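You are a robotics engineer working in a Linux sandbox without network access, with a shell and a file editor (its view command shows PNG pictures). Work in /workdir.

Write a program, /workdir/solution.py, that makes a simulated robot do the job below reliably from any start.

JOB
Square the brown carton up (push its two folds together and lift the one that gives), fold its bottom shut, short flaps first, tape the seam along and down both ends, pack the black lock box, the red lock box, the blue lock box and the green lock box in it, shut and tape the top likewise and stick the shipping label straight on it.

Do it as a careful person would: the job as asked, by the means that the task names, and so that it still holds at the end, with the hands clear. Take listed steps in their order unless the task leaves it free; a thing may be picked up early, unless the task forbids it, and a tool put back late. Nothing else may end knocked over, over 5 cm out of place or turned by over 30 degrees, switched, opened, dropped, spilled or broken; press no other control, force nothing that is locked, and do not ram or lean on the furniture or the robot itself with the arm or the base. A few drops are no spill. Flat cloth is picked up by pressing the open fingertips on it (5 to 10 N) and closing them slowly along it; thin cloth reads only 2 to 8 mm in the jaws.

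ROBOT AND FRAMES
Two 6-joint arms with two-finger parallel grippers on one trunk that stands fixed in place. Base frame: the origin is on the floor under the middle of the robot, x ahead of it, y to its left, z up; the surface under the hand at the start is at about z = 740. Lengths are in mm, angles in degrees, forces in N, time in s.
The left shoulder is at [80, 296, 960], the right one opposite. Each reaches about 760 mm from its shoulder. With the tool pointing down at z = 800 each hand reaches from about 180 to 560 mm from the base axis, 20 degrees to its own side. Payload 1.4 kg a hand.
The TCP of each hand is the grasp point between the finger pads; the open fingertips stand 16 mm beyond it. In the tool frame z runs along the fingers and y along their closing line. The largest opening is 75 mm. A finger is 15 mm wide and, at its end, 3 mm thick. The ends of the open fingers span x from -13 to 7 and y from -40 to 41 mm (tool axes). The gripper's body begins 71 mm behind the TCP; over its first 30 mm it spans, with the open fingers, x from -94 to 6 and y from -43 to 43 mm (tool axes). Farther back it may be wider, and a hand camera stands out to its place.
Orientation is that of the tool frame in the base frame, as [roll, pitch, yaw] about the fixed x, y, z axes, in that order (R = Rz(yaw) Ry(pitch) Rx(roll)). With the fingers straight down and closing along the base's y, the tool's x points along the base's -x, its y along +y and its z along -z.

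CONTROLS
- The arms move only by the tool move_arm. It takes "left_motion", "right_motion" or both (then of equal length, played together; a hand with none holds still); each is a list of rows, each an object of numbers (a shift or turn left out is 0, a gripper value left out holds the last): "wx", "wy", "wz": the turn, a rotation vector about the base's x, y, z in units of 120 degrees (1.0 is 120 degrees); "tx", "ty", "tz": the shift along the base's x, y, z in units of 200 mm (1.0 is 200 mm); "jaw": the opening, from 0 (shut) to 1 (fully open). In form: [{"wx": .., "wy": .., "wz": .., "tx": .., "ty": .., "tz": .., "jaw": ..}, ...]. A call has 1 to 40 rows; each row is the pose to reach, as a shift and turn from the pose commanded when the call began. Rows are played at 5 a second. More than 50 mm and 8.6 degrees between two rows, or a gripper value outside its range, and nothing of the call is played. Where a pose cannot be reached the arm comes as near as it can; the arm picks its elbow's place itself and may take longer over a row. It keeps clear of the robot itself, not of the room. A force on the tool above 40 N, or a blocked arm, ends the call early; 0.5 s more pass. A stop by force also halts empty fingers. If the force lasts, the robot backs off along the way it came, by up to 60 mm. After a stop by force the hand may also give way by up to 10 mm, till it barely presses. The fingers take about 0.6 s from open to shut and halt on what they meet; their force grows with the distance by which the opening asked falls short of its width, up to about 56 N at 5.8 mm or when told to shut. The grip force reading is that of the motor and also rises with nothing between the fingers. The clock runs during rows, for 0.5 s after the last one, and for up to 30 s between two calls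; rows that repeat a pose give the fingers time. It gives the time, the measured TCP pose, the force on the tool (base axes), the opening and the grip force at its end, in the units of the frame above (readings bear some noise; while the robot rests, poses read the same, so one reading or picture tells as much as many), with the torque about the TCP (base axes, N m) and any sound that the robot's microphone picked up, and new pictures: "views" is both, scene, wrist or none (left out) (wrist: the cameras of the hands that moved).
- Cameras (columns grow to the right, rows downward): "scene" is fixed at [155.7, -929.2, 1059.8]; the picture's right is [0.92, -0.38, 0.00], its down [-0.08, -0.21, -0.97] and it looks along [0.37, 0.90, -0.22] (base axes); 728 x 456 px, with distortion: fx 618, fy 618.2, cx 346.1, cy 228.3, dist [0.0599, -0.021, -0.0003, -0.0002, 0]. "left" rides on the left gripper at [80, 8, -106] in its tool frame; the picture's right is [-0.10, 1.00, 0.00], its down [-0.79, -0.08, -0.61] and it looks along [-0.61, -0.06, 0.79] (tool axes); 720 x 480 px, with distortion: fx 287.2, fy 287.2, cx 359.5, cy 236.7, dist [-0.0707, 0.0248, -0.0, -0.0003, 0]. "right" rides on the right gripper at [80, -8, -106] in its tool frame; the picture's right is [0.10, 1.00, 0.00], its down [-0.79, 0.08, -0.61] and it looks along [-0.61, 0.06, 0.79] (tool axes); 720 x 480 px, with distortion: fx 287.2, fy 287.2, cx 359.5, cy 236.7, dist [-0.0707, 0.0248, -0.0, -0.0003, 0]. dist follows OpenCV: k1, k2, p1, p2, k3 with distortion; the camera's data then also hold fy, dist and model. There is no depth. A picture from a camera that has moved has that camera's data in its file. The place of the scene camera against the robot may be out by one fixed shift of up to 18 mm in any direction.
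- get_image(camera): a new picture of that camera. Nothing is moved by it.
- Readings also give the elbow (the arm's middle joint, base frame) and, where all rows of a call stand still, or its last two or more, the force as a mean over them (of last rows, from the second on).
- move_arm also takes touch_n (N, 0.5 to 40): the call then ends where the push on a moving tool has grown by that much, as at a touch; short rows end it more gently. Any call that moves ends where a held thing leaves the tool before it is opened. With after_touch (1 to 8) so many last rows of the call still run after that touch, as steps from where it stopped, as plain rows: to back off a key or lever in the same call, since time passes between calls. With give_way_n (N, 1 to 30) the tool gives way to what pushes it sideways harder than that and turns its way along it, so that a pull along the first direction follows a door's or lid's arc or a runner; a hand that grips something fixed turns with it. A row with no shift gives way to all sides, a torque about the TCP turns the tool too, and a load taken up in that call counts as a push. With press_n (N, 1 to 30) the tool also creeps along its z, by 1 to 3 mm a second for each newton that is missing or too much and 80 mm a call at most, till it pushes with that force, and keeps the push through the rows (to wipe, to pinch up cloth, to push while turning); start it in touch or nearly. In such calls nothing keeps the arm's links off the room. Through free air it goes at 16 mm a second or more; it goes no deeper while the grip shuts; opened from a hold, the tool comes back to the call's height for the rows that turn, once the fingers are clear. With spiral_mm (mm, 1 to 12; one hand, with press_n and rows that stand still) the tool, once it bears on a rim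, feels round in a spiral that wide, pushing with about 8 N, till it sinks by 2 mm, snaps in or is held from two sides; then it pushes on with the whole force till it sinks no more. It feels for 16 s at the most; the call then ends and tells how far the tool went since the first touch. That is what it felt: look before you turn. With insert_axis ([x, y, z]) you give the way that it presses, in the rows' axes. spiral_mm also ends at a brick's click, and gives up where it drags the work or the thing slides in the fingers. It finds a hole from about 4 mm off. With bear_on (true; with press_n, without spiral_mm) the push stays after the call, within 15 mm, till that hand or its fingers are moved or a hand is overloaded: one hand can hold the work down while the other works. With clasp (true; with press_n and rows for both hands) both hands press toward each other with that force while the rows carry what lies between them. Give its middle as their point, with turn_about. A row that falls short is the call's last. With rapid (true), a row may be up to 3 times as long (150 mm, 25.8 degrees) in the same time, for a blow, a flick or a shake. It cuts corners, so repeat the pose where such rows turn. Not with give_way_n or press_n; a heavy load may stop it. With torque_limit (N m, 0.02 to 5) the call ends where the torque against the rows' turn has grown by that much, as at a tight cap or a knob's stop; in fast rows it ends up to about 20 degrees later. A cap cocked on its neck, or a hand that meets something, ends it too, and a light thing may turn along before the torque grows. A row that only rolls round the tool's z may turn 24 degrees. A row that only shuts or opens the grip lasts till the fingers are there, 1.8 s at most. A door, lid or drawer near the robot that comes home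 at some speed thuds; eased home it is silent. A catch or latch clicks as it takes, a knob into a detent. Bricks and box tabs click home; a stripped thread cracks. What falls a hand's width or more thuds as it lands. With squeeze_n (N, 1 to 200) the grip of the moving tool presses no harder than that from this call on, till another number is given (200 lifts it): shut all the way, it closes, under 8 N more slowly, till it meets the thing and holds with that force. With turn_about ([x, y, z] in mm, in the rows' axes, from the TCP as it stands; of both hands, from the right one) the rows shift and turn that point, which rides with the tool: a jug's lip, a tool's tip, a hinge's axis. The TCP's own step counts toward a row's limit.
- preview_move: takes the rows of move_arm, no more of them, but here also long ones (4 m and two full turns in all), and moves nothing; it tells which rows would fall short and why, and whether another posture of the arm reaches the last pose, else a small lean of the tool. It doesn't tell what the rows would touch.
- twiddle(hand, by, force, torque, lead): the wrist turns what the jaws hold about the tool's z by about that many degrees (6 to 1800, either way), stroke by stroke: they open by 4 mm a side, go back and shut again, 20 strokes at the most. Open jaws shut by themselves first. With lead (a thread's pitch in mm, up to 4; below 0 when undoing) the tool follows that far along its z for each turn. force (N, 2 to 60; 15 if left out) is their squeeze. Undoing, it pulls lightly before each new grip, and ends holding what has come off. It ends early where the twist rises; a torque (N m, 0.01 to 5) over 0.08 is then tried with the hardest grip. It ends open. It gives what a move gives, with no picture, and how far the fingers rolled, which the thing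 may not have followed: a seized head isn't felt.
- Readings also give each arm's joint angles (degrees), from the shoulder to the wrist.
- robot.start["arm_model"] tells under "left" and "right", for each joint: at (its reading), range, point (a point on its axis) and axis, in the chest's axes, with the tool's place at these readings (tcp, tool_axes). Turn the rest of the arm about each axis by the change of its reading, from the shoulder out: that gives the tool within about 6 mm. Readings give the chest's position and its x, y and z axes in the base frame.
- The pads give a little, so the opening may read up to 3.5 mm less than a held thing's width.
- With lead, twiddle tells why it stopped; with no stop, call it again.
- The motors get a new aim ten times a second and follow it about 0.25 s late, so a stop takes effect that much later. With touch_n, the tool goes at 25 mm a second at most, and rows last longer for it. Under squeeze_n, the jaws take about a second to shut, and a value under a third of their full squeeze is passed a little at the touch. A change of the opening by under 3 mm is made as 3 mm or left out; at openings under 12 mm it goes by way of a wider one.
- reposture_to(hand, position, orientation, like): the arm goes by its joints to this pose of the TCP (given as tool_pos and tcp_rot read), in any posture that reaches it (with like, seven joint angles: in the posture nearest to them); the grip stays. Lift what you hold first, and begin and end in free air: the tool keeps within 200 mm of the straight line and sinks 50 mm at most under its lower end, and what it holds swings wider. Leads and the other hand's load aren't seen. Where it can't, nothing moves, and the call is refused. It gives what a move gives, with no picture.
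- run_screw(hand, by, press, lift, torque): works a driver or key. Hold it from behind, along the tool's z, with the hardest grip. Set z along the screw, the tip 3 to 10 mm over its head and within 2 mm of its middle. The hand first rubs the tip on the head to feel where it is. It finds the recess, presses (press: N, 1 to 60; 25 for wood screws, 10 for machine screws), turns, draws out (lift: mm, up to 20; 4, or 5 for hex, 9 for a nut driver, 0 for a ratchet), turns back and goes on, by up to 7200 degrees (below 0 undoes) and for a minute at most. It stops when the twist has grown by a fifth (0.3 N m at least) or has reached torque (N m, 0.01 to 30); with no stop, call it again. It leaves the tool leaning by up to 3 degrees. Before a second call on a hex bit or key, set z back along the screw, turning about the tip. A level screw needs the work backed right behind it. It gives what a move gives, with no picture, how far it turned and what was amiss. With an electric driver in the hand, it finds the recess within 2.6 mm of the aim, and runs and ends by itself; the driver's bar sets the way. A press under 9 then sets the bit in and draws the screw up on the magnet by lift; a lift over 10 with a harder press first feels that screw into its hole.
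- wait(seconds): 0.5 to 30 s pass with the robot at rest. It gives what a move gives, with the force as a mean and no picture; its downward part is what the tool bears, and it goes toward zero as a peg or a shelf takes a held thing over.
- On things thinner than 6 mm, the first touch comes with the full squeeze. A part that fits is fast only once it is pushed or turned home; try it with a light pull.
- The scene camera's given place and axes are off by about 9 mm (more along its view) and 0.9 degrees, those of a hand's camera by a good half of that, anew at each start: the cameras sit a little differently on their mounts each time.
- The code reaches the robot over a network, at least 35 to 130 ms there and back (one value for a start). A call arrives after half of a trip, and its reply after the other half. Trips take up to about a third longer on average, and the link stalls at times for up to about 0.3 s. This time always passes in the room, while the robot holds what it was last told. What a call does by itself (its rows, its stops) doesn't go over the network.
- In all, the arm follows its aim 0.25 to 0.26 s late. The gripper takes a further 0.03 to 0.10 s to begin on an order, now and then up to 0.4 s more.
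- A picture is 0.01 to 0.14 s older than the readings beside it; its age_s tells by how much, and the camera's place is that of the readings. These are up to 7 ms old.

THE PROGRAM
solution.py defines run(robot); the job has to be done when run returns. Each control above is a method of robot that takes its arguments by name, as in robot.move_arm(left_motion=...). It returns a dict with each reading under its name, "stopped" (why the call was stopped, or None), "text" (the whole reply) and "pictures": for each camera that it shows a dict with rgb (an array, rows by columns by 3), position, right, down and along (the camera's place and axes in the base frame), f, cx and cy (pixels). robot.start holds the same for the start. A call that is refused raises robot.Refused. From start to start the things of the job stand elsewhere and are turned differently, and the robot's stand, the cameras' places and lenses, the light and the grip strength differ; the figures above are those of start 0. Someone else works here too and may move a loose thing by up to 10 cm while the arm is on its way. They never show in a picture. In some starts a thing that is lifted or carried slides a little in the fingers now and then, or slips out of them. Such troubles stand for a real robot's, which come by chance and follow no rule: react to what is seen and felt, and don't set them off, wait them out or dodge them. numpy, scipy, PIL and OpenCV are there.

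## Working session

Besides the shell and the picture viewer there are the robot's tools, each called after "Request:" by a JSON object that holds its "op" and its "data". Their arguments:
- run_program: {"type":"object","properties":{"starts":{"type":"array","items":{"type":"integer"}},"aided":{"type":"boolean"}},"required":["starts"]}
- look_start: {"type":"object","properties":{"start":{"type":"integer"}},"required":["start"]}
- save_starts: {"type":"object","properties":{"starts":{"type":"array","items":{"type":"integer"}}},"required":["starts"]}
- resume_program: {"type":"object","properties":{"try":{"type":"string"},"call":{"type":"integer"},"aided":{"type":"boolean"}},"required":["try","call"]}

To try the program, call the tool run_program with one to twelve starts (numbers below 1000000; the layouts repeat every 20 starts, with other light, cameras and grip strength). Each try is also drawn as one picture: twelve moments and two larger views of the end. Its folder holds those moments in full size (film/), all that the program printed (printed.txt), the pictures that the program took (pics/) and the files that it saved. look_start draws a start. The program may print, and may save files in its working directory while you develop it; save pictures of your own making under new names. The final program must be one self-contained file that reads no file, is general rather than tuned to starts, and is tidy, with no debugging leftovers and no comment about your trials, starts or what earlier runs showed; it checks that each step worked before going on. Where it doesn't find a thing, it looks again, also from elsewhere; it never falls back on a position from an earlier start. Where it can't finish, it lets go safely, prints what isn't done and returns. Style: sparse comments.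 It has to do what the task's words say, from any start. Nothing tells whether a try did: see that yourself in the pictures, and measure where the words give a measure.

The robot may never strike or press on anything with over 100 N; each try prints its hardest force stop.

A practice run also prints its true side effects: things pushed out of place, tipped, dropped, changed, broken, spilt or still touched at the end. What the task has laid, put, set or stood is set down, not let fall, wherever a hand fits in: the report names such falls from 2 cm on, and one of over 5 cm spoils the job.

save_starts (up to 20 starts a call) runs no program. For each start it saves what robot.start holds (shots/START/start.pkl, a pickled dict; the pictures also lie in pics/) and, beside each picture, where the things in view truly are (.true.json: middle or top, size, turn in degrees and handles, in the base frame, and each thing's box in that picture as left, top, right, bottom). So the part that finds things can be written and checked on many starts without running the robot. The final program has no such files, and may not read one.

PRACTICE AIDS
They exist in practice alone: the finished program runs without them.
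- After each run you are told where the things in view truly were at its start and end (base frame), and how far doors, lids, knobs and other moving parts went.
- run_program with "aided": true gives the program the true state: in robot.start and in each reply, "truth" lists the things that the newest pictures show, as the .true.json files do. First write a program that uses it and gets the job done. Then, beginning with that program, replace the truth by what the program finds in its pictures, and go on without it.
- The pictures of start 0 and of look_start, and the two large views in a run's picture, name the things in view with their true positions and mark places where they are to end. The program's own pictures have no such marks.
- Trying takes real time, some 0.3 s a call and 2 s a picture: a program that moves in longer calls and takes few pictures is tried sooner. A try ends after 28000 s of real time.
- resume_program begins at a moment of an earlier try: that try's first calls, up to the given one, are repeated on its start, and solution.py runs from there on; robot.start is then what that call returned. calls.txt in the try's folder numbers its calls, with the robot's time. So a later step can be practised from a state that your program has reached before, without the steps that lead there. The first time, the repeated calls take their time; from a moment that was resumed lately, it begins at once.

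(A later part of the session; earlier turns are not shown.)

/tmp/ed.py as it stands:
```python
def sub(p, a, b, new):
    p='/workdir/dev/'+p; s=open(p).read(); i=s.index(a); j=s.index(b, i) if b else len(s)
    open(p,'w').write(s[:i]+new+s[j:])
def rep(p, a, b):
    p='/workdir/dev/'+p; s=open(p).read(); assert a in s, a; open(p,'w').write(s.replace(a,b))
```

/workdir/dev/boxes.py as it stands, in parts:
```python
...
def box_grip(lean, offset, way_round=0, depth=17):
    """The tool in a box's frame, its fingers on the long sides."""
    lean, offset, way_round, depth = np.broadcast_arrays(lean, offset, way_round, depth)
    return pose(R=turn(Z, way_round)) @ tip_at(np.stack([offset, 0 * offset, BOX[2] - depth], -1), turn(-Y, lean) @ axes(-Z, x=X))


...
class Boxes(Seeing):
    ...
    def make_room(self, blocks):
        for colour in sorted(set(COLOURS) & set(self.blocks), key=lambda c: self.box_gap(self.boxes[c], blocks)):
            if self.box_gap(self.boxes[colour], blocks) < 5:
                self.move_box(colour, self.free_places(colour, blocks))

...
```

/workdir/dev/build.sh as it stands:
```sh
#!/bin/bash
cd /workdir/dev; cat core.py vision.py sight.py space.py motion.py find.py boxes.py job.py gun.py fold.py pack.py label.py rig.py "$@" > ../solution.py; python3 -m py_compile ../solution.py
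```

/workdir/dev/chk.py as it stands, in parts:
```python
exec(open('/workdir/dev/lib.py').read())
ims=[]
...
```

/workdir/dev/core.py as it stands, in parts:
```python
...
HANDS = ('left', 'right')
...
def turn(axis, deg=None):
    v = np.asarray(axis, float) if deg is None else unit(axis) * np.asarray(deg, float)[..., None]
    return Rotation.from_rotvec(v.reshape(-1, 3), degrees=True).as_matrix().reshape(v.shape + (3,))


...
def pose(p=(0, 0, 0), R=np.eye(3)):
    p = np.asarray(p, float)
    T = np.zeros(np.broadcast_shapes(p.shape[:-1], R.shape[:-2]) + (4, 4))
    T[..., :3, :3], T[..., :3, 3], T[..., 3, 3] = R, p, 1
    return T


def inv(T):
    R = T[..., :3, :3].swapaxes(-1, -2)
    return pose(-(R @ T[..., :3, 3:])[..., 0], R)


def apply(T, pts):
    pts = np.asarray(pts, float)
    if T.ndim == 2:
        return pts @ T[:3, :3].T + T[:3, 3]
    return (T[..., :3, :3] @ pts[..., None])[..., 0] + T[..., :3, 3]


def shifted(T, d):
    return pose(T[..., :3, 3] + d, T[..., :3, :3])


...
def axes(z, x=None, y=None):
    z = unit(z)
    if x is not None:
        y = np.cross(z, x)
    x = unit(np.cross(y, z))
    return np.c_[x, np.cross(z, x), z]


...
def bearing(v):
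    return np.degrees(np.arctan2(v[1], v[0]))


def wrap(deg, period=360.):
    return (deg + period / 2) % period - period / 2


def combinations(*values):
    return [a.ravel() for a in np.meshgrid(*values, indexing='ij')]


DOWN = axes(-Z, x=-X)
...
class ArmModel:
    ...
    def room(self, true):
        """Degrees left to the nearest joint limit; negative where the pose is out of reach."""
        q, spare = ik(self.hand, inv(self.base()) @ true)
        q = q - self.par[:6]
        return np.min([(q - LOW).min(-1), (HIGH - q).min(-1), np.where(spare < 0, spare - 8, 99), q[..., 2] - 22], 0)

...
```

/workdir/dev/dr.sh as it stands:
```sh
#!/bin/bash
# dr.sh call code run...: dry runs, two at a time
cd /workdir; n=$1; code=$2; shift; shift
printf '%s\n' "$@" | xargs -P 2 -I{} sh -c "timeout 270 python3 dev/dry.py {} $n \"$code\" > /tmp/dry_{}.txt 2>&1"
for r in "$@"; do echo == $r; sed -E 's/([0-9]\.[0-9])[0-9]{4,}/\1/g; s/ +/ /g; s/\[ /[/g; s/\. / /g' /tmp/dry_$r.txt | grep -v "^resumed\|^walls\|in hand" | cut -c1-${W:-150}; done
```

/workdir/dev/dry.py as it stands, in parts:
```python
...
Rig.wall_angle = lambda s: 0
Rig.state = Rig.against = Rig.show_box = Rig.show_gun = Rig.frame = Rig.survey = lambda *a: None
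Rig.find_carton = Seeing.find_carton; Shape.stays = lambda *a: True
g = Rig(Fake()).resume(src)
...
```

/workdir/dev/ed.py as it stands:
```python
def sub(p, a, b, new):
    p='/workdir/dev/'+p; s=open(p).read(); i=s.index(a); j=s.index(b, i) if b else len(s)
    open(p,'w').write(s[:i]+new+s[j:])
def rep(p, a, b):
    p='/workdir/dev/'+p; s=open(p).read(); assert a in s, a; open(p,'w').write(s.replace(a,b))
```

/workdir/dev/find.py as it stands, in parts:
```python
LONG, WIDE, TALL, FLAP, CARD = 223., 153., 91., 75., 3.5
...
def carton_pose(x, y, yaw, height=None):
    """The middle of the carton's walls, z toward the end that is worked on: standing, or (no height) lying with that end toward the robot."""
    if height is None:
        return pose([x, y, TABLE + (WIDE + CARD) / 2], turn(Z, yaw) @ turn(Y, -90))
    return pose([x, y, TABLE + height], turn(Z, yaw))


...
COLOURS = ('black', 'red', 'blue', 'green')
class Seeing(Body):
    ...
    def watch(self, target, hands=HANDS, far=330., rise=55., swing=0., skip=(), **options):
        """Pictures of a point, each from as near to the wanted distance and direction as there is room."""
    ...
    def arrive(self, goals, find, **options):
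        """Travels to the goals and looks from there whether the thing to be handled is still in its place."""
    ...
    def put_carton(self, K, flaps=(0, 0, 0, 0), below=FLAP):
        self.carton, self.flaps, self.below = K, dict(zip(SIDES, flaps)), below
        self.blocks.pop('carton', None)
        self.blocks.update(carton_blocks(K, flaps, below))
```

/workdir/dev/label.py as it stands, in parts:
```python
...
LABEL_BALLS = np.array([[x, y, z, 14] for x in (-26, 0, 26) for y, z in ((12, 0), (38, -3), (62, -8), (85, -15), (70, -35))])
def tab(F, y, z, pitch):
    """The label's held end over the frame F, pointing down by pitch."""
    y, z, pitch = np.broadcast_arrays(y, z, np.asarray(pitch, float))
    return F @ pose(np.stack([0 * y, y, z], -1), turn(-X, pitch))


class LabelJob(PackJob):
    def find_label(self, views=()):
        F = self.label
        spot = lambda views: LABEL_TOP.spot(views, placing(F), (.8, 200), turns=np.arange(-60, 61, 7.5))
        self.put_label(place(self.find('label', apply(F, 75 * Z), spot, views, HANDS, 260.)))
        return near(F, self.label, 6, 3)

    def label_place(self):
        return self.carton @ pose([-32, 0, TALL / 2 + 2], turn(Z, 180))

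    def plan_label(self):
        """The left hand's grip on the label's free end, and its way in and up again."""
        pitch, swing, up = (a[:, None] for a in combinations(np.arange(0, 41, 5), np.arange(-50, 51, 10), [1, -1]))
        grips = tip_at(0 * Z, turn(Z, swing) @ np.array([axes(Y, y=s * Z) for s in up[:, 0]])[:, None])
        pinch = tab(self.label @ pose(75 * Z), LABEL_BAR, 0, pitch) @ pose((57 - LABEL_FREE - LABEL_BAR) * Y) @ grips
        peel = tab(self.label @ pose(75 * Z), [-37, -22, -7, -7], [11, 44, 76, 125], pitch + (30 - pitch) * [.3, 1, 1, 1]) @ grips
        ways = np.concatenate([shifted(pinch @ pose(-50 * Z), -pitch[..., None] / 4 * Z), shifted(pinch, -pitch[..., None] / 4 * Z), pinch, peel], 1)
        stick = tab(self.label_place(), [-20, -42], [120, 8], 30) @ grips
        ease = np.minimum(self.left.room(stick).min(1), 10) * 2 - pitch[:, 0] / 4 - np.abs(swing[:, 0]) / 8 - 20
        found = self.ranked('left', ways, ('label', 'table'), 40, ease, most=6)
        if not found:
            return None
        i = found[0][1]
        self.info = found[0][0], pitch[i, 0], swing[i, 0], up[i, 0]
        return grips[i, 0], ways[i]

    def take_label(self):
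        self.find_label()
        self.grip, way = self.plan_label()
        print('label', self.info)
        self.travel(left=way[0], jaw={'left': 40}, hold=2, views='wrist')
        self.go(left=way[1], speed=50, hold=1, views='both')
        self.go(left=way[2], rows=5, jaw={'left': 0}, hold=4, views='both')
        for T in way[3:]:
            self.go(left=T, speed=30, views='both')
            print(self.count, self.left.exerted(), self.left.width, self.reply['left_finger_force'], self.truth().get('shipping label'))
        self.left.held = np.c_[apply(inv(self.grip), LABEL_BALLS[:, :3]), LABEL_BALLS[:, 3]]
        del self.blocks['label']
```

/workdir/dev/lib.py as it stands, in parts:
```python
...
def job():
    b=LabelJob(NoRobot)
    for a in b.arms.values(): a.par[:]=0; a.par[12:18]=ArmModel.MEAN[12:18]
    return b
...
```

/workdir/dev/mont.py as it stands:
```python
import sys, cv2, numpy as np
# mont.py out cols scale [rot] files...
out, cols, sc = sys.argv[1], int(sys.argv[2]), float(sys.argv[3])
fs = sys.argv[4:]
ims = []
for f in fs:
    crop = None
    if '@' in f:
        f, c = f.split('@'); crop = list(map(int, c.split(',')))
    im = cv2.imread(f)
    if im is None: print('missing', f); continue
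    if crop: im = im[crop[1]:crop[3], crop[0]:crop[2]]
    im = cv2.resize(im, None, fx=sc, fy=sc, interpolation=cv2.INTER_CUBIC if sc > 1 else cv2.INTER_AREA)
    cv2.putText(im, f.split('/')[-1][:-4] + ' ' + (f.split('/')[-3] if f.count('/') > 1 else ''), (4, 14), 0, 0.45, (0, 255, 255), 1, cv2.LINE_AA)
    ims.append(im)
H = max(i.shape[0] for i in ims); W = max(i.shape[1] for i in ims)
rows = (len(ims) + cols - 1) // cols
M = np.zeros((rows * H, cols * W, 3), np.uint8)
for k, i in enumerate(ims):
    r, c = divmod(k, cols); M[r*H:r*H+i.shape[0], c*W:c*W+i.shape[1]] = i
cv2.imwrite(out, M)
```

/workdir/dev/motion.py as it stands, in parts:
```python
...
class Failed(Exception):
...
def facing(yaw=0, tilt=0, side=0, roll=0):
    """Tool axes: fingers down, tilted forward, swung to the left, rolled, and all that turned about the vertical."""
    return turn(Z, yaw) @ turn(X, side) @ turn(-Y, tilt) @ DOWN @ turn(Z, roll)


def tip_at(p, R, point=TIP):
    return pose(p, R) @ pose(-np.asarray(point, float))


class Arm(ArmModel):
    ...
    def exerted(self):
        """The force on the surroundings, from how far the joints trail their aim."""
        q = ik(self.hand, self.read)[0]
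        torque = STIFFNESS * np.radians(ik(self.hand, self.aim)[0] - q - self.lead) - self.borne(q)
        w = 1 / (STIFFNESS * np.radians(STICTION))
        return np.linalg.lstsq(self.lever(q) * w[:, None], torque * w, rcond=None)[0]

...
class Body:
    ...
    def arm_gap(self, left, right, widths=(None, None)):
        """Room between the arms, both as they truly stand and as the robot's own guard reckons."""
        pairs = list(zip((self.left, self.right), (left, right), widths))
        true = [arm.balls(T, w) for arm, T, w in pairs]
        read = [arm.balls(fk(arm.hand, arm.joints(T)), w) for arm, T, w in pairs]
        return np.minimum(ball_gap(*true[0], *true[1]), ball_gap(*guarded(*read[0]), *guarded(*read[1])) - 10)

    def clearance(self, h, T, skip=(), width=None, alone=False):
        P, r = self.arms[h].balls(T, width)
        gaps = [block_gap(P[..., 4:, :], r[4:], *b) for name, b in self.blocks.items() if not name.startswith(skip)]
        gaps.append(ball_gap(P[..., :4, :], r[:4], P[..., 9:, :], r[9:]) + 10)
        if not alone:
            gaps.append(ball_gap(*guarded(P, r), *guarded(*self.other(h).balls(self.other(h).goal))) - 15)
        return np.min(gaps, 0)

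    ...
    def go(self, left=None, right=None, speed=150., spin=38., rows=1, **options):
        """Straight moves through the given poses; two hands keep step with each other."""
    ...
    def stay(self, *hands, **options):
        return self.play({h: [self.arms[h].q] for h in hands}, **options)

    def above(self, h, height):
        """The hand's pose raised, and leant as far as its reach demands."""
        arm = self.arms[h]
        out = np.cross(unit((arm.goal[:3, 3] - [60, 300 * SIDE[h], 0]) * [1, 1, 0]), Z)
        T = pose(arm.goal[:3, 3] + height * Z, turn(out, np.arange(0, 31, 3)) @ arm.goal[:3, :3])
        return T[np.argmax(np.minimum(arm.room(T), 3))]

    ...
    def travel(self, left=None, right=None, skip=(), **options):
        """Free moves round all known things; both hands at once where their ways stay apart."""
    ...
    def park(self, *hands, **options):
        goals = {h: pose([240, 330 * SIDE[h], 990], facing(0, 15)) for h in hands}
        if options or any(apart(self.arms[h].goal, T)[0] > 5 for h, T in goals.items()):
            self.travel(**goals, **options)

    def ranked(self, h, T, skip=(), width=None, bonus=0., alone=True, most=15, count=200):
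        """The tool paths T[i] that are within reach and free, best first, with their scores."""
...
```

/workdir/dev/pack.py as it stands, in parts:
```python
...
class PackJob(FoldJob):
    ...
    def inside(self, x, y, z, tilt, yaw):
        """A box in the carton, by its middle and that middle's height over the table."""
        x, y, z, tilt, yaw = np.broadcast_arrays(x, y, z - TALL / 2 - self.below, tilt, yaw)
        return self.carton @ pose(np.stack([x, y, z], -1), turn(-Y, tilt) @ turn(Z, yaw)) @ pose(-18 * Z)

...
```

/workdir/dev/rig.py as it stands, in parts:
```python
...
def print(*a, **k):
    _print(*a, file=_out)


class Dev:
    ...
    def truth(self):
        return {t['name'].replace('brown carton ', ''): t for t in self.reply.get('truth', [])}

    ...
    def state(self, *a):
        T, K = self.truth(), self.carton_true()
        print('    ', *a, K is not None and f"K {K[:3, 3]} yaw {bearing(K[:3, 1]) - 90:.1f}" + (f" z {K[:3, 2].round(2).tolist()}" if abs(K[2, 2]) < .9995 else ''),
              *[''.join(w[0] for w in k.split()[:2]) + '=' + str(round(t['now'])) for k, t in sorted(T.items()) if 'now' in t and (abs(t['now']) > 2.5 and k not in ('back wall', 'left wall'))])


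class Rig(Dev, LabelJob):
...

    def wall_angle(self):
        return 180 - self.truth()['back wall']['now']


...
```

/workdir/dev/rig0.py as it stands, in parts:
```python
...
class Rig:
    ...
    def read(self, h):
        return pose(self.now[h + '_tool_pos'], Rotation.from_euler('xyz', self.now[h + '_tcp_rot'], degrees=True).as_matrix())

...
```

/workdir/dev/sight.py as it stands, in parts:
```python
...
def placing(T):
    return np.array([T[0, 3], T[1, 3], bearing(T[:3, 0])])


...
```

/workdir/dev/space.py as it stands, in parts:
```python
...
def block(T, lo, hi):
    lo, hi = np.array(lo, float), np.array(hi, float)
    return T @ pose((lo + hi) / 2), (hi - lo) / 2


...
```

```bash
cd /workdir/dev; cat > e43.py <<'EOF'


SRC = ('066_start5', None)


def main(g):
    g.quiet = True
    g.find_label()
    print(placing(g.label), g.truth().get('shipping label'))
    g.park('left')
    g.watch(apply(g.label, [0, -50, 75]), ('right',), 250, 35)
    g.find_label = lambda: None
    g.take_label()
    g.park('right')
    G = g.label_place()
    g.travel(left=tab(G, -28, 100, 30) @ g.grip)
    g.travel(right=pose([330, -260, 985], facing(55, 45)), hold=2, views='both')
    for y, z in ((-28, 75), (-28, 60), (-31, 45), (-36, 30), (-40, 18), (-42, 8)):
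        g.go(left=tab(G, y, z, 30) @ g.grip, right=g.right.goal, speed=30, hold=2, views='both')
        print(g.count, y, z, g.left.exerted(), apply(inv(G), g.left.tip), g.truth().get('shipping label'))
    print(G)
    g.go(left=tab(G, -42, 13, 30) @ g.grip, right=g.right.goal, jaw={'left': 10}, hold=3, views='both')
    for y in (-55, -70, -90):
        g.go(left=tab(G, y, 13, 30) @ g.grip, right=g.right.goal, speed=30, hold=1, views='both')
        print(g.count, y, g.left.exerted(), apply(inv(G), g.left.tip), g.truth().get('shipping label'))
    g.watch(G[:3, 3], ('right',), 220, 70)
EOF
./build.sh e43.py; ./dr.sh 142 "main(g)" 066_start5
```

```text
== 066_start5
Traceback (most recent call last):
 File "/workdir/dev/dry.py", line 37, in <module>
 try: exec(sys.argv[3]) if len(sys.argv) > 3 else main(g)
 ~~~~^^^^^^^^^^^^^
 File "<string>", line 1, in <module>
 File "<string>", line 2191, in main
 File "<string>", line 1979, in find_label
 File "/workdir/dev/dry.py", line 27, in _find
 return placing({'flat carton': self.flat, 'tape gun': self.gun}.get(name, self.boxes.get(name.split()[0])))
 File "<string>", line 579, in placing
TypeError: 'NoneType' object is not subscriptable

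 end 345.2 2
```

```bash
cd /workdir/dev; sed -i "s/'tape gun': self.gun}/'tape gun': self.gun, 'label': self.label}/" dry.py; ./dr.sh 142 "main(g)" 066_start5 | tail -25
```

```text
== 066_start5
[684.2 259.4 -100.3] None
label (10.0, 20, 0, -1)
149 [0 -0 -0.] 22 22.4 None
150 [0 -0 -0.] 22 22.4 None
151 [0 -0 -0.] 22 22.4 None
152 [0 -0 -0.] 22 22.4 None
156 -28 75 [0 -0 -0.] [0 -28 75.] None
157 -28 60 [0 -0 -0.] [-0 -28 60.] None
158 -31 45 [0 -0 -0.] [-0 -31 45.] None
159 -36 30 [0 0 -0.] [-0 -36 30.] None
160 -40 18 [0 -0 -0.] [-0 -40 18.] None
161 -42 8 [0 -0 -0.] [-0 -42 8.] None
[[-0.7 0.7 0 418.6]
 [-0.7 -0.7 0 -160 ]
 [0 0 1 908 ]
 [0 0 0 1 ]]
163 -55 [0 -0 -0.] [-0 -55 13.] None
164 -70 [0 -0 -0.] [-0 -70 13.] None
165 -90 [0 -0 -0.] [-0 -90 13.] None
 end 399.6 8
```

Request:
{"op": "resume_program", "data": {"try": "066_start5", "call": 142, "aided": true}}

```text
start 5: the program ran to its end; ended at 399 s after 23 calls; force stops 0; side effects: ct label is still touched; ct gun is still touched; picture: runs/067_start5/film.png
truly, at the start (base frame, mm): brown carton middle [379.0, -85.0, 742.0], turned -77.0 degrees; black lock box middle [487.0, 115.0, 758.0], turned 34.0 degrees; brown carton inside top [341.0, -94.0, 818.0], turned -77.0 degrees; red lock box middle [404.0, 296.0, 758.0], turned -128.0 degrees; blue lock box middle [698.0, 78.0, 758.0], turned -35.0 degrees; green lock box middle [550.0, 336.0, 758.0], turned -113.0 degrees; shipping label middle [682.0, 259.0, 815.0], turned -101.0 degrees; brown carton left bottom flap middle [294.0, -69.0, 748.0], turned to 0.0 degrees (shut 90.0, open 0.0); brown carton front bottom flap middle [297.0, -104.0, 742.0], turned to 0.0 degrees (shut 90.0, open 0.0); brown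 carton left wall middle [371.0, -51.0, 748.0], turned to 2.0 degrees (shut 90.0, open 0.0); brown carton left top flap middle [449.0, -33.0, 748.0], turned to 0.0 degrees (shut 90.0, open 0.0); brown carton front top flap middle [461.0, -67.0, 742.0], turned to 0.0 degrees (shut 90.0, open 0.0); brown carton back bottom flap middle [331.0, -250.0, 751.0], turned to 0.0 degrees (shut 90.0, open 0.0); brown carton back wall middle [412.0, -231.0, 751.0], turned to 178.0 degrees (shut 90.0, open 0.0); brown carton right bottom flap middle [342.0, -283.0, 744.0], turned to -0.0 degrees (shut 90.0, open 0.0); brown carton right wall middle [420.0, -266.0, 744.0], turned to 2.0 degrees (shut 90.0, open 0.0)
truly, at the end (base frame, mm): brown carton middle [253.0, -60.0, 856.0], turned -79.0 degrees; black lock box middle [487.0, 128.0, 758.0], turned 26.0 degrees; brown carton inside top [326.0, -46.0, 899.0], turned -79.0 degrees; blue lock box middle [698.0, 78.0, 758.0], turned -35.0 degrees; green lock box middle [550.0, 336.0, 758.0], turned -113.0 degrees; shipping label middle [371.0, -121.0, 913.0], turned -136.0 degrees; brown carton right bottom flap middle [338.0, -116.0, 901.0], turned to 90.0 degrees (shut 90.0, open 0.0); brown carton back bottom flap middle [363.0, -33.0, 906.0], turned to 90.3 degrees (shut 90.0, open 0.0); brown carton front bottom flap middle [288.0, -53.0, 903.0], turned to 90.2 degrees (shut 90.0, open 0.0); blue tape gun middle [371.0, -197.0, 1002.0], turned -123.0 degrees; brown carton right wall middle [348.0, -153.0, 860.0], turned to 92.4 degrees (shut 90.0, open 0.0); brown carton right top flap middle [351.0, -153.0, 780.0], turned to -0.1 degrees (shut 90.0, open 0.0); brown carton front top flap middle [256.0, -60.0, 772.0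], turned to -0.0 degrees (shut 90.0, open 0.0)
truly, parts that move: brown carton left bottom flap turns from 90 (shut) to 0 (open) degrees: 0 at the start, 0 to 120.2 on the way, 90 at the end; brown carton front bottom flap turns from 90 (shut) to 0 (open) degrees: 0 at the start, -4.8 to 90.3 on the way, 90.2 at the end; brown carton left wall turns from 90 (shut) to 0 (open) degrees: 2 at the start, 2 to 92.4 on the way, 92.4 at the end; brown carton left top flap turns from 90 (shut) to 0 (open) degrees: 0 at the start, 0 to 0.2 on the way, 0.2 at the end; brown carton front top flap turns from 90 (shut) to 0 (open) degrees: 0 at the start, -0.7 to 1.4 on the way, -0 at the end; brown carton back bottom flap turns from 90 (shut) to 0 (open) degrees: 0 at the start, -14.7 to 90.3 on the way, 90.3 at the end; brown carton back wall turns from 90 (shut) to 0 (open) degrees: 178 at the start, 45 to 178 on the way, 87.6 at the end; brown carton right bottom flap turns from 90 (shut) to 0 (open) degrees: -0 at the start, -0 to 118.7 on the way, 90 at the end
```

```bash
cd /workdir/dev; sed -E "s/'name': 'shipping label', //; s/'size.*'yaw'/yaw/; s/'box'.*//" ../runs/067_start5/out.txt | cut -c1-200; ls ../runs/067_start5/*.png | tr '\n' ' ' | sed 's/..\/runs\/067_start5\///g'; R=../runs/067_start5; python3 mont.py ../v/m.png 3 .7 $R/c147_left.png $R/c148_left.png $R/c149_left.png $R/c150_left.png $R/c151_left.png $R/c152_left.png $R/c155_right.png $R/c158_right.png $R/c161_right.png
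```

```text
resumed 142 342.2
[688.6 262.8 -99.7] {'centre': [682.0, 259.0, 815.0], yaw: -101.0, 'tilt': 0, 'foot_top_z': [814.0, 816.0]}
label (10.274937770536681, 15, 0, -1)
148 [ 3. -1. -1.] 0.3 55.0 {'centre': [684.0, 259.0, 822.0], yaw: -101.0, 'tilt': 0, 'foot_top_z': [815.0, 829.0]}
149 [ 0.8 -0.5 -0.7] 0.3 55.4 {'centre': [696.0, 257.0, 839.0], yaw: -101.0, 'tilt': 25, 'foot_top_z': [815.0, 863.0]}
150 [ 0.9 -0.4 -0.2] 0.3 54.7 {'centre': [704.0, 256.0, 858.0], yaw: -101.0, 'tilt': 43, 'foot_top_z': [821.0, 894.0]}
151 [ 0.6 -0.3  0. ] 0.3 55.3 {'centre': [705.0, 256.0, 907.0], yaw: -101.0, 'tilt': 43, 'foot_top_z': [870.0, 943.0]}
155 -28 75 [ 1.1 -1.8 -0.7] [ -0.5 -29.   76.3] {'centre': [407.0, -159.0, 960.0], yaw: -135.0, 'tilt': 43, 'foot_top_z': [923.0, 997.0]}
156 -28 60 [ 1.  -1.6 -0.7] [ -0.3 -29.   61.2] {'centre': [407.0, -159.0, 945.0], yaw: -135.0, 'tilt': 43, 'foot_top_z': [909.0, 982.0]}
157 -31 45 [ 1.  -1.5 -0.6] [ -0.2 -31.7  46.3] {'centre': [405.0, -157.0, 930.0], yaw: -135.0, 'tilt': 43, 'foot_top_z': [893.0, 967.0]}
158 -36 30 [ 1.  -1.7 -0.8] [ -0.4 -36.6  31.3] {'centre': [402.0, -154.0, 915.0], yaw: -135.0, 'tilt': 43, 'foot_top_z': [879.0, 952.0]}
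159 -40 18 [ 1.5 -2.5 -1. ] [ -0.6 -41.1  19.3] {'centre': [400.0, -151.0, 904.0], yaw: -135.0, 'tilt': 40, 'foot_top_z': [869.0, 940.0]}
160 -42 8 [ 0.9 -1.5 -0.7] [ -0.5 -42.1   9.5] {'centre': [402.0, -154.0, 901.0], yaw: -135.0, 'tilt': 29, 'foot_top_z': [872.0, 930.0]}
[[  -0.7    0.7    0.   418.6]
 [  -0.7   -0.7    0.  -160. ]
 [   0.     0.     1.   908. ]
 [   0.     0.     0.     1. ]]
162 -55 [-0.6  0.7  0.5] [ -1.3 -56.    8.7] {'centre': [391.0, -145.0, 900.0], yaw: -145.0, 'tilt': 30, 'foot_top_z': [867.0, 933.0]}
163 -70 [-0.2  0.1  0.3] [ -1.1 -71.4   8.8] {'centre': [385.0, -134.0, 908.0], yaw: -138.0, 'tilt': 20, 'foot_top_z': [884.0, 931.0]}
164 -90 [-0.3  0.3  0.4] [ -1.1 -90.8   9.7] {'centre': [372.0, -121.0, 913.0], yaw: -137.0, 'tilt': 14, 'foot_top_z': [896.0, 931.0]}
c143_left.png c145_left.png c146_left.png c146_scene.png c147_left.png c147_scene.png c148_left.png c148_scene.png c149_left.png c149_scene.png c150_left.png c150_scene.png c151_left.png c151_scene.png c154_right.png c154_scene.png c155_left.png c155_right.png c155_scene.png c156_left.png c156_right.png c156_scene.png c157_left.png c157_right.png c157_scene.png c158_left.png c158_right.png c158_scene.png c159_left.png c159_right.png c159_scene.png c160_left.png c160_right.png c160_scene.png c161_left.png c161_right.png c161_scene.png c162_left.png c162_right.png c162_scene.png c163_left.png c163_right.png c163_scene.png c164_left.png c164_right.png c164_scene.png c165_right.png film.png missing ../runs/067_start5/c152_left.png[ WARN:0@0.052] global loadsave.cpp:275 findDecoder imread_('../runs/067_start5/c152_left.png'): can't open/read file: check file path/integrity
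```

View /workdir/v/m.png

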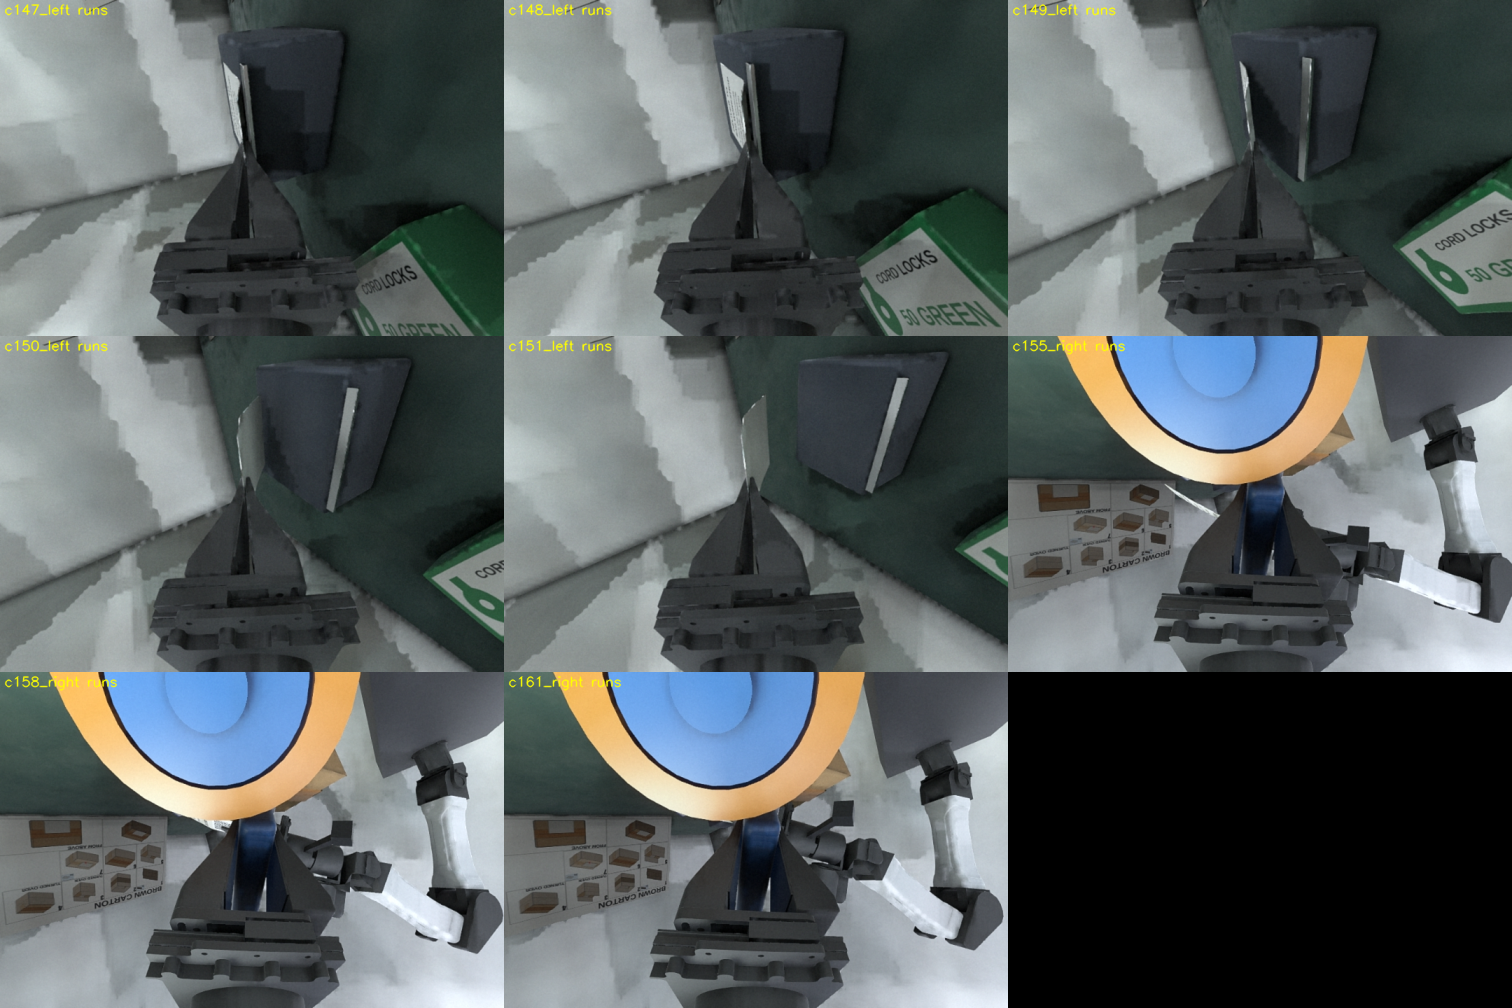

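```bash
cd /workdir/dev; cat > /tmp/e.py <<'EOF'
from ed import *
sub('label.py', "    def take_label(self):", "", '''    def take_label(self):
        arm = self.left
        for attempt in range(4):
            self.find_label()
            self.grip, way = self.plan_label()
            print('label', self.info)
            self.make_room([block(T, [-100, -50, -200], [110, 50, 20]) for T in way[:3]])
            self.travel(left=way[0], jaw={'left': 40})
            self.go(left=way[1], speed=50, hold=1)
            self.go(left=way[2], rows=5, jaw={'left': 0}, hold=4)
            self.go(left=way[3:], speed=30, hold=1, views='wrist')
            self.show_label()
            arm.held = np.c_[apply(inv(self.grip), LABEL_BALLS[:, :3]), LABEL_BALLS[:, 3]]
            del self.blocks['label']
            return

    def plan_dabs(self, G, left):
        """How the right hand stands to press the label down, its fingers spread across it."""
        lean, side, way_round = combinations(np.arange(-10, 51, 10), [-8, -4, 0, 4, 8], [90, -90])
        R = G[:3, :3] @ turn(-X, lean) @ turn(Y, side) @ turn(Z, way_round) @ DOWN
        ways = tip_at(apply(G, [[0, 50, 40], [0, 50, 0], [0, 0, 0], [0, -52, 0]]), R[:, None])
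        found = self.ranked('right', ways, 'carton', 60, -np.abs(side) - np.abs(lean - 15) / 10)
        score, i = max((score + min(self.arm_gap(left, ways[i, 2], (0, 60)), 15), i) for score, i in found)
        print('dabs', score, lean[i], side[i], way_round[i])
        return R[i]

    def dab(self, G, R, y, stay=False):
        T = tip_at(apply(G, y * Y), R)
        self.go(right=shifted(T, 8 * Z), speed=70)
        self.go(right=T, rows=4, push={'right': -7 * Z}, hold=1)
        print('   dab', self.count, y, apply(inv(G), self.right.tip), self.right.exerted())
        if not stay:
            self.go(right=shifted(T, 8 * Z), rows=2, push={'right': 0 * Z})

    def stick_label(self):
        """The label's far end lands first and is pressed on; the left hand slips out, and the rest is pressed on."""
        for attempt in range(4):
            G = self.label_place()
            way = tab(G, [-20, -20, -31, -37, -40, -42], [100, 61, 45, 30, 18, 10], 30) @ self.grip
            R = self.plan_dabs(G, way[-1])
            if self.arrive({'left': way[0], 'right': tip_at(apply(G, [0, 110, 70]), R)}, self.find_carton):
                break
        self.show_label()
        self.stay('right', jaw={'right': 44})
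        for T in way[1:]:
            self.go(left=T, speed=30, hold=1)
            self.show_label()
        self.go(right=tip_at(apply(G, [0, 50, 40]), R), views='both', hold=1)
        for y in (50, 37, 24, 11):
            self.dab(G, R, y, y == 11)
        self.show_label()
        self.go(left=shifted(way[-1], 4 * Z), jaw={'left': 10}, hold=3, views='both')
        self.show_label()
        self.go(left=shifted(way[-1], 4 * Z - 45 * G[:3, 1]), speed=25, views='both')
        self.show_label()
        self.left.held = np.zeros((0, 4))
        self.go(left=shifted(way[-1], 80 * Z - 110 * G[:3, 1]), right=shifted(self.right.goal, 8 * Z), push={'right': 0 * Z}, views='both')
        self.show_label()
        for y in (-2, -15, -28, -41, -52):
            self.dab(G, R, y)
        self.show_label()
        self.stay('right', jaw={'right': 10})
        for y in np.linspace(-52, 52, 9):
            self.dab(G, R, y)
        self.go(right=self.above('right', 50))
        self.show_label()
''')
rep('label.py', """        if not found:
            return None
        i = found[0][1]""", """        if not found:
            raise Failed('the label is out of reach')
        i = found[0][1]""")
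rep('label.py', "('label', 'table'), 40, ease", "('label', 'table', *COLOURS), 40, ease")
rep('rig.py', "    def wall_angle(self):", """    def show_label(self):
        t, G = self.truth().get('shipping label'), self.label_place()
        print('   label', self.count, self.left.width, t and (apply(inv(G) @ self.gauge, t['centre']), round(wrap(t['yaw'] + bearing(self.gauge[:3, 0]) - bearing(G[:3, 0]), 180), 1), t['tilt'], np.array(t['foot_top_z']) - G[2, 3]), 'F', self.left.exerted() @ G[:3, :3])

    def wall_angle(self):""")
rep('dry.py', "Rig.state = ", "Rig.show_label = Rig.state = ")
EOF
PYTHONPATH=. python3 /tmp/e.py; cat > e43.py <<'EOF'


SRC = ('066_start5', None)


def main(g):
    g.quiet = True
    g.take_label()
    g.stick_label()
    g.watch(g.label_place()[:3, 3], ('right',), 220, 70)
    g.show_label()
    g.state()
EOF
./build.sh e43.py; ./dr.sh 148 "print(g.right.held.shape, g.right.width); main(g)" 066_start5 | grep -v " dab " | tail -25
```

```text
== 066_start5
(0, 4) 49.8
label (10.0, 20, 0, -1)
dabs -17.3 -10 0 -90
FAILED the right hand cannot reach [496 -236 995.]
 end 370.8 3
```

```bash
cd /workdir/dev; cat > /tmp/a.py <<'EOF'
exec(open('/workdir/dev/lib.py').read())
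b=job(); b.put_carton(carton_pose(425,-135,42,47.5),(90,)*4,2)
for xo in (-32,32):
  G=b.carton @ pose([xo, 0, TALL / 2 + 2], turn(Z, 180))
  for up in (1,-1):
    grip=tip_at(0*Z,axes(Y,y=up*Z)); left=tab(G,-42,10,30)@grip
    for wr in (90,-90):
        out=[]
        for lean in (0,15,30,45):
            R = G[:3, :3] @ turn(-X, lean) @ turn(Z, wr) @ DOWN
            T=tip_at(apply(G,[[0,50,0],[0,11,0],[0,-52,0]]),R)
            out.append((round(b.right.room(T).min()),round(b.arm_gap(left,T[1],(0,44))), round(b.clearance('right',T,'carton',44,True).min())))
        print(xo,up,wr,round(b.left.room(left)),out)
EOF
python3 /tmp/a.py
```

```text
-32 1 90 35 [(31, 10, 96), (20, 38, 95), (5, 38, 94), (-14, 39, 73)]
-32 1 -90 35 [(8, -8, 96), (0, 19, 94), (-9, 35, 92), (-20, 40, 91)]
-32 -1 90 27 [(31, 10, 96), (20, 37, 95), (5, 37, 94), (-14, 38, 73)]
-32 -1 -90 27 [(8, -8, 96), (0, 18, 94), (-9, 34, 92), (-20, 39, 91)]
32 1 90 30 [(22, 11, 96), (8, 37, 95), (-16, 38, 94), (-42, 32, 73)]
32 1 -90 30 [(11, -8, 96), (4, 19, 94), (-4, 36, 92), (-28, 40, 91)]
32 -1 90 32 [(22, 11, 96), (8, 36, 95), (-16, 37, 94), (-42, 33, 73)]
32 -1 -90 32 [(11, -7, 96), (4, 18, 94), (-4, 34, 92), (-28, 39, 91)]
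```

```bash
cd /workdir/dev; cat > /tmp/a.py <<'EOF'
exec(open('/workdir/dev/lib.py').read())
b=job(); b.put_carton(carton_pose(425,-135,39,47.5),(0,)*4,2)
arm=b.right
def ev(T,w,h='right'):
    return np.minimum(b.arms[h].room(T).min(-1),99), b.clearance(h,T,('carton inside','table'),w,True).min(-1)
# hand clearance alone for box at (x,y) on the floor, including way up
for h in HANDS:
 for x in (-28,-20,-10,0,28,36):
  row=[]
  for y in (-55,-30,0,30,55):
    tilt,wr,lean,off,skew=combinations([-15,-10,-5,0,5,10,15],[90,-90],np.arange(-50,51,10),[-30,-15,0,15,30],[0])
    grips=box_grip(lean,off,0,15)
    B=b.inside(x,y,29+abs(tilt)/2,tilt,wr+skew); T=B@grips
    U=np.stack([T,shifted(T,30*Z),shifted(T,60*Z),shifted(T,90*Z-b.carton[:3,1]*y*.3)],1)
    room,gap=ev(U,64,h); s=np.where(room>3,np.minimum(gap,20)-abs(tilt)/20,-99); i=s.argmax()
    row.append(f"{gap[i]:4.0f} r{room[i]:3.0f} t{tilt[i]:3} w{wr[i]:3} l{lean[i]:3} o{off[i]:3}" if s[i]>-99 else ' '*30)
  print(h[0],x,' | '.join(row))
EOF
python3 /tmp/a.py
```

```text
l -28   -2 r 41 t-10 w 90 l-50 o-30 |   -4 r 40 t -5 w 90 l-30 o 30 |   -4 r 35 t -5 w 90 l-30 o  0 |   -0 r 35 t-10 w 90 l-20 o 30 |   -0 r 18 t-10 w 90 l-20 o-15
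l -20   -2 r 41 t  0 w 90 l-50 o-30 |   -4 r 40 t  0 w 90 l-30 o 30 |   -4 r 36 t  0 w 90 l-30 o  0 |   -0 r 35 t -5 w 90 l-20 o 30 |   -0 r 18 t -5 w 90 l-20 o-15
l -10   -2 r 41 t  0 w 90 l-50 o-30 |   -4 r 40 t  0 w 90 l-30 o 30 |   -4 r 36 t  0 w 90 l-30 o  0 |   -0 r 36 t  0 w 90 l-20 o 30 |   -0 r 19 t  0 w 90 l-20 o-15
l 0   -2 r 41 t  0 w 90 l-50 o-30 |   -4 r 40 t  0 w 90 l-30 o 30 |   -4 r 36 t  0 w 90 l-30 o  0 |   -0 r 36 t  0 w 90 l-20 o 30 |   -0 r 19 t  0 w 90 l-20 o-15
l 28   -2 r 41 t 10 w 90 l-50 o-30 |   -4 r 40 t  5 w 90 l-30 o 30 |   -4 r 35 t  5 w 90 l-30 o  0 |   -0 r 36 t 10 w 90 l-20 o 30 |   -0 r 19 t 10 w 90 l-20 o-15
l 36   -2 r 42 t 15 w 90 l-50 o-30 |   -4 r 41 t 15 w 90 l-30 o 30 |   -4 r 36 t 15 w 90 l-30 o  0 |   -0 r 36 t 15 w 90 l-20 o 30 |   -0 r 19 t 15 w 90 l-20 o-15
r -28    2 r  8 t-10 w-90 l  0 o 30 |    0 r 13 t-10 w-90 l  0 o 15 |   -1 r 13 t-10 w 90 l  0 o  0 |    0 r 15 t-10 w 90 l  0 o 15 |    3 r 16 t-10 w 90 l  0 o 30
r -20    4 r 11 t -5 w-90 l 10 o 30 |    4 r 22 t -5 w-90 l 10 o-15 |    4 r 22 t -5 w-90 l 10 o 15 |    0 r 14 t-10 w 90 l  0 o 15 |    3 r 15 t-10 w 90 l  0 o 30
r -10    5 r 14 t -5 w-90 l 10 o 15 |    8 r 21 t  0 w-90 l 10 o-15 |    8 r 21 t  0 w-90 l 10 o 15 |    5 r 23 t  0 w 90 l 10 o-15 |    5 r 26 t  0 w 90 l 10 o 15
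r 0    7 r 19 t 10 w-90 l 20 o  0 |   10 r 21 t  5 w-90 l 10 o-15 |   10 r 29 t  5 w 90 l 10 o 15 |   10 r 28 t  5 w 90 l 10 o-15 |    7 r 33 t 10 w 90 l 20 o  0
r 28    7 r 14 t 15 w-90 l 10 o 15 |    7 r 22 t 15 w-90 l 10 o-15 |    7 r 40 t 15 w 90 l 10 o 15 |    7 r 39 t 15 w 90 l 10 o-15 |    5 r 42 t 15 w 90 l 10 o 30
r 36    3 r  8 t 15 w-90 l  0 o 30 |    1 r 13 t 15 w-90 l  0 o 15 |   -0 r 19 t 15 w-90 l  0 o  0 |    0 r 42 t 15 w 90 l  0 o 15 |    2 r 37 t 15 w 90 l  0 o 30
```

```bash
cd /workdir/dev; sed -n '1,75p' vision.py
```

```text
TABLE = 740.


def finger_hulls(width):
    out = []
    for s in (1, -1):
        y = s * width / 2
        out.append(np.array([[x, y + s * t, z] for x, t, z in (
            (5, 0, 17), (-8, 0, 17), (5, 3, 17), (-8, 3, 17), (8, 0, -66), (8, 29, -66), (-60, 0, -60), (-60, 29, -60))]))
    return out


class View:
    """One picture with its camera's pose in the base frame."""

    def __init__(self, pic, hand=None, read=None, width=75.):
        U, _, Vt = np.linalg.svd(np.c_[pic['right'], pic['down'], pic['along']])
        self.told = pose(pic['position'], U @ Vt)
        self.T = self.told
        self.rgb = np.ascontiguousarray(pic['rgb'][..., :3])
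        self.f = np.array([pic['f'], pic.get('fy', pic['f'])])
        self.c = np.array([pic['cx'], pic['cy']])
        self.dist = np.array(pic.get('dist', [0] * 5), float)
        self.hand, self.read = hand, read
        self.free = np.full(self.rgb.shape[:2], 255, np.uint8)
        if hand:
            self.hide(read, finger_hulls(width), 7)
            self.free[355:] = 0

    @cached_property
    def tone(self):
        """Log red and log blue against green, with the grey gripper as the neutral, and log brightness."""
        c = np.log(cv2.GaussianBlur(self.rgb[:360].astype(np.float32), (0, 0), .7) + 4)
        cast = np.log(self.rgb[400:440, 250:470].mean((0, 1), dtype=np.float32) + 4)
        c -= cast - cast[1]
        return (1000 * np.dstack([c[..., 0] - c[..., 1], c[..., 2] - c[..., 1], c.mean(2)])).astype(np.int16)

    def tones(self, P):
        tone, seen = self.sample(P, self.tone)
        return tone * np.float32(.001), seen

    def sight(self, P):
        """From the camera to these points, and a pixel's size there."""
        d = P - self.T[:3, 3]
        return d, norm(d, axis=-1) / self.f[0]

    def hide_balls(self, P, r):
        for u, size in zip(self.project(P), r / self.sight(P)[1]):
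            cv2.circle(self.free, tuple(u.astype(int).tolist()), int(1.2 * size + 2), 0, -1)

    def hide(self, T, hulls, margin=0):
        for pts in hulls:
            P = apply(T, pts)
            a = np.linspace(0, 1, 9)[:, None, None, None]
            u = self.project((P[:, None] * a + P[None] * (1 - a)).reshape(-1, 3))
            u = u[u[:, 0] > -5e3]
            if len(u) > 2:
                hull = cv2.convexHull(u.astype(np.int32))
                cv2.fillConvexPoly(self.free, hull, 0)
                if margin:
                    cv2.polylines(self.free, [hull], True, 0, 2 * margin)

    def project(self, P):
        Q = (np.asarray(P, float) - self.T[:3, 3]) @ self.T[:3, :3]
        x = Q[..., :2] / np.maximum(Q[..., 2:], 1)
        r2 = (x * x).sum(-1, keepdims=True)
        k = self.dist
        u = x * (1 + r2 * (k[0] + r2 * k[1])) * self.f + self.c
        u[(r2[..., 0] > (5 if self.hand else 1.3)) | (Q[..., 2] < 10)] = -1e4
        return u

    def rays(self, u):
        K = np.array([[self.f[0], 0, self.c[0]], [0, self.f[1], self.c[1]], [0, 0, 1]])
```

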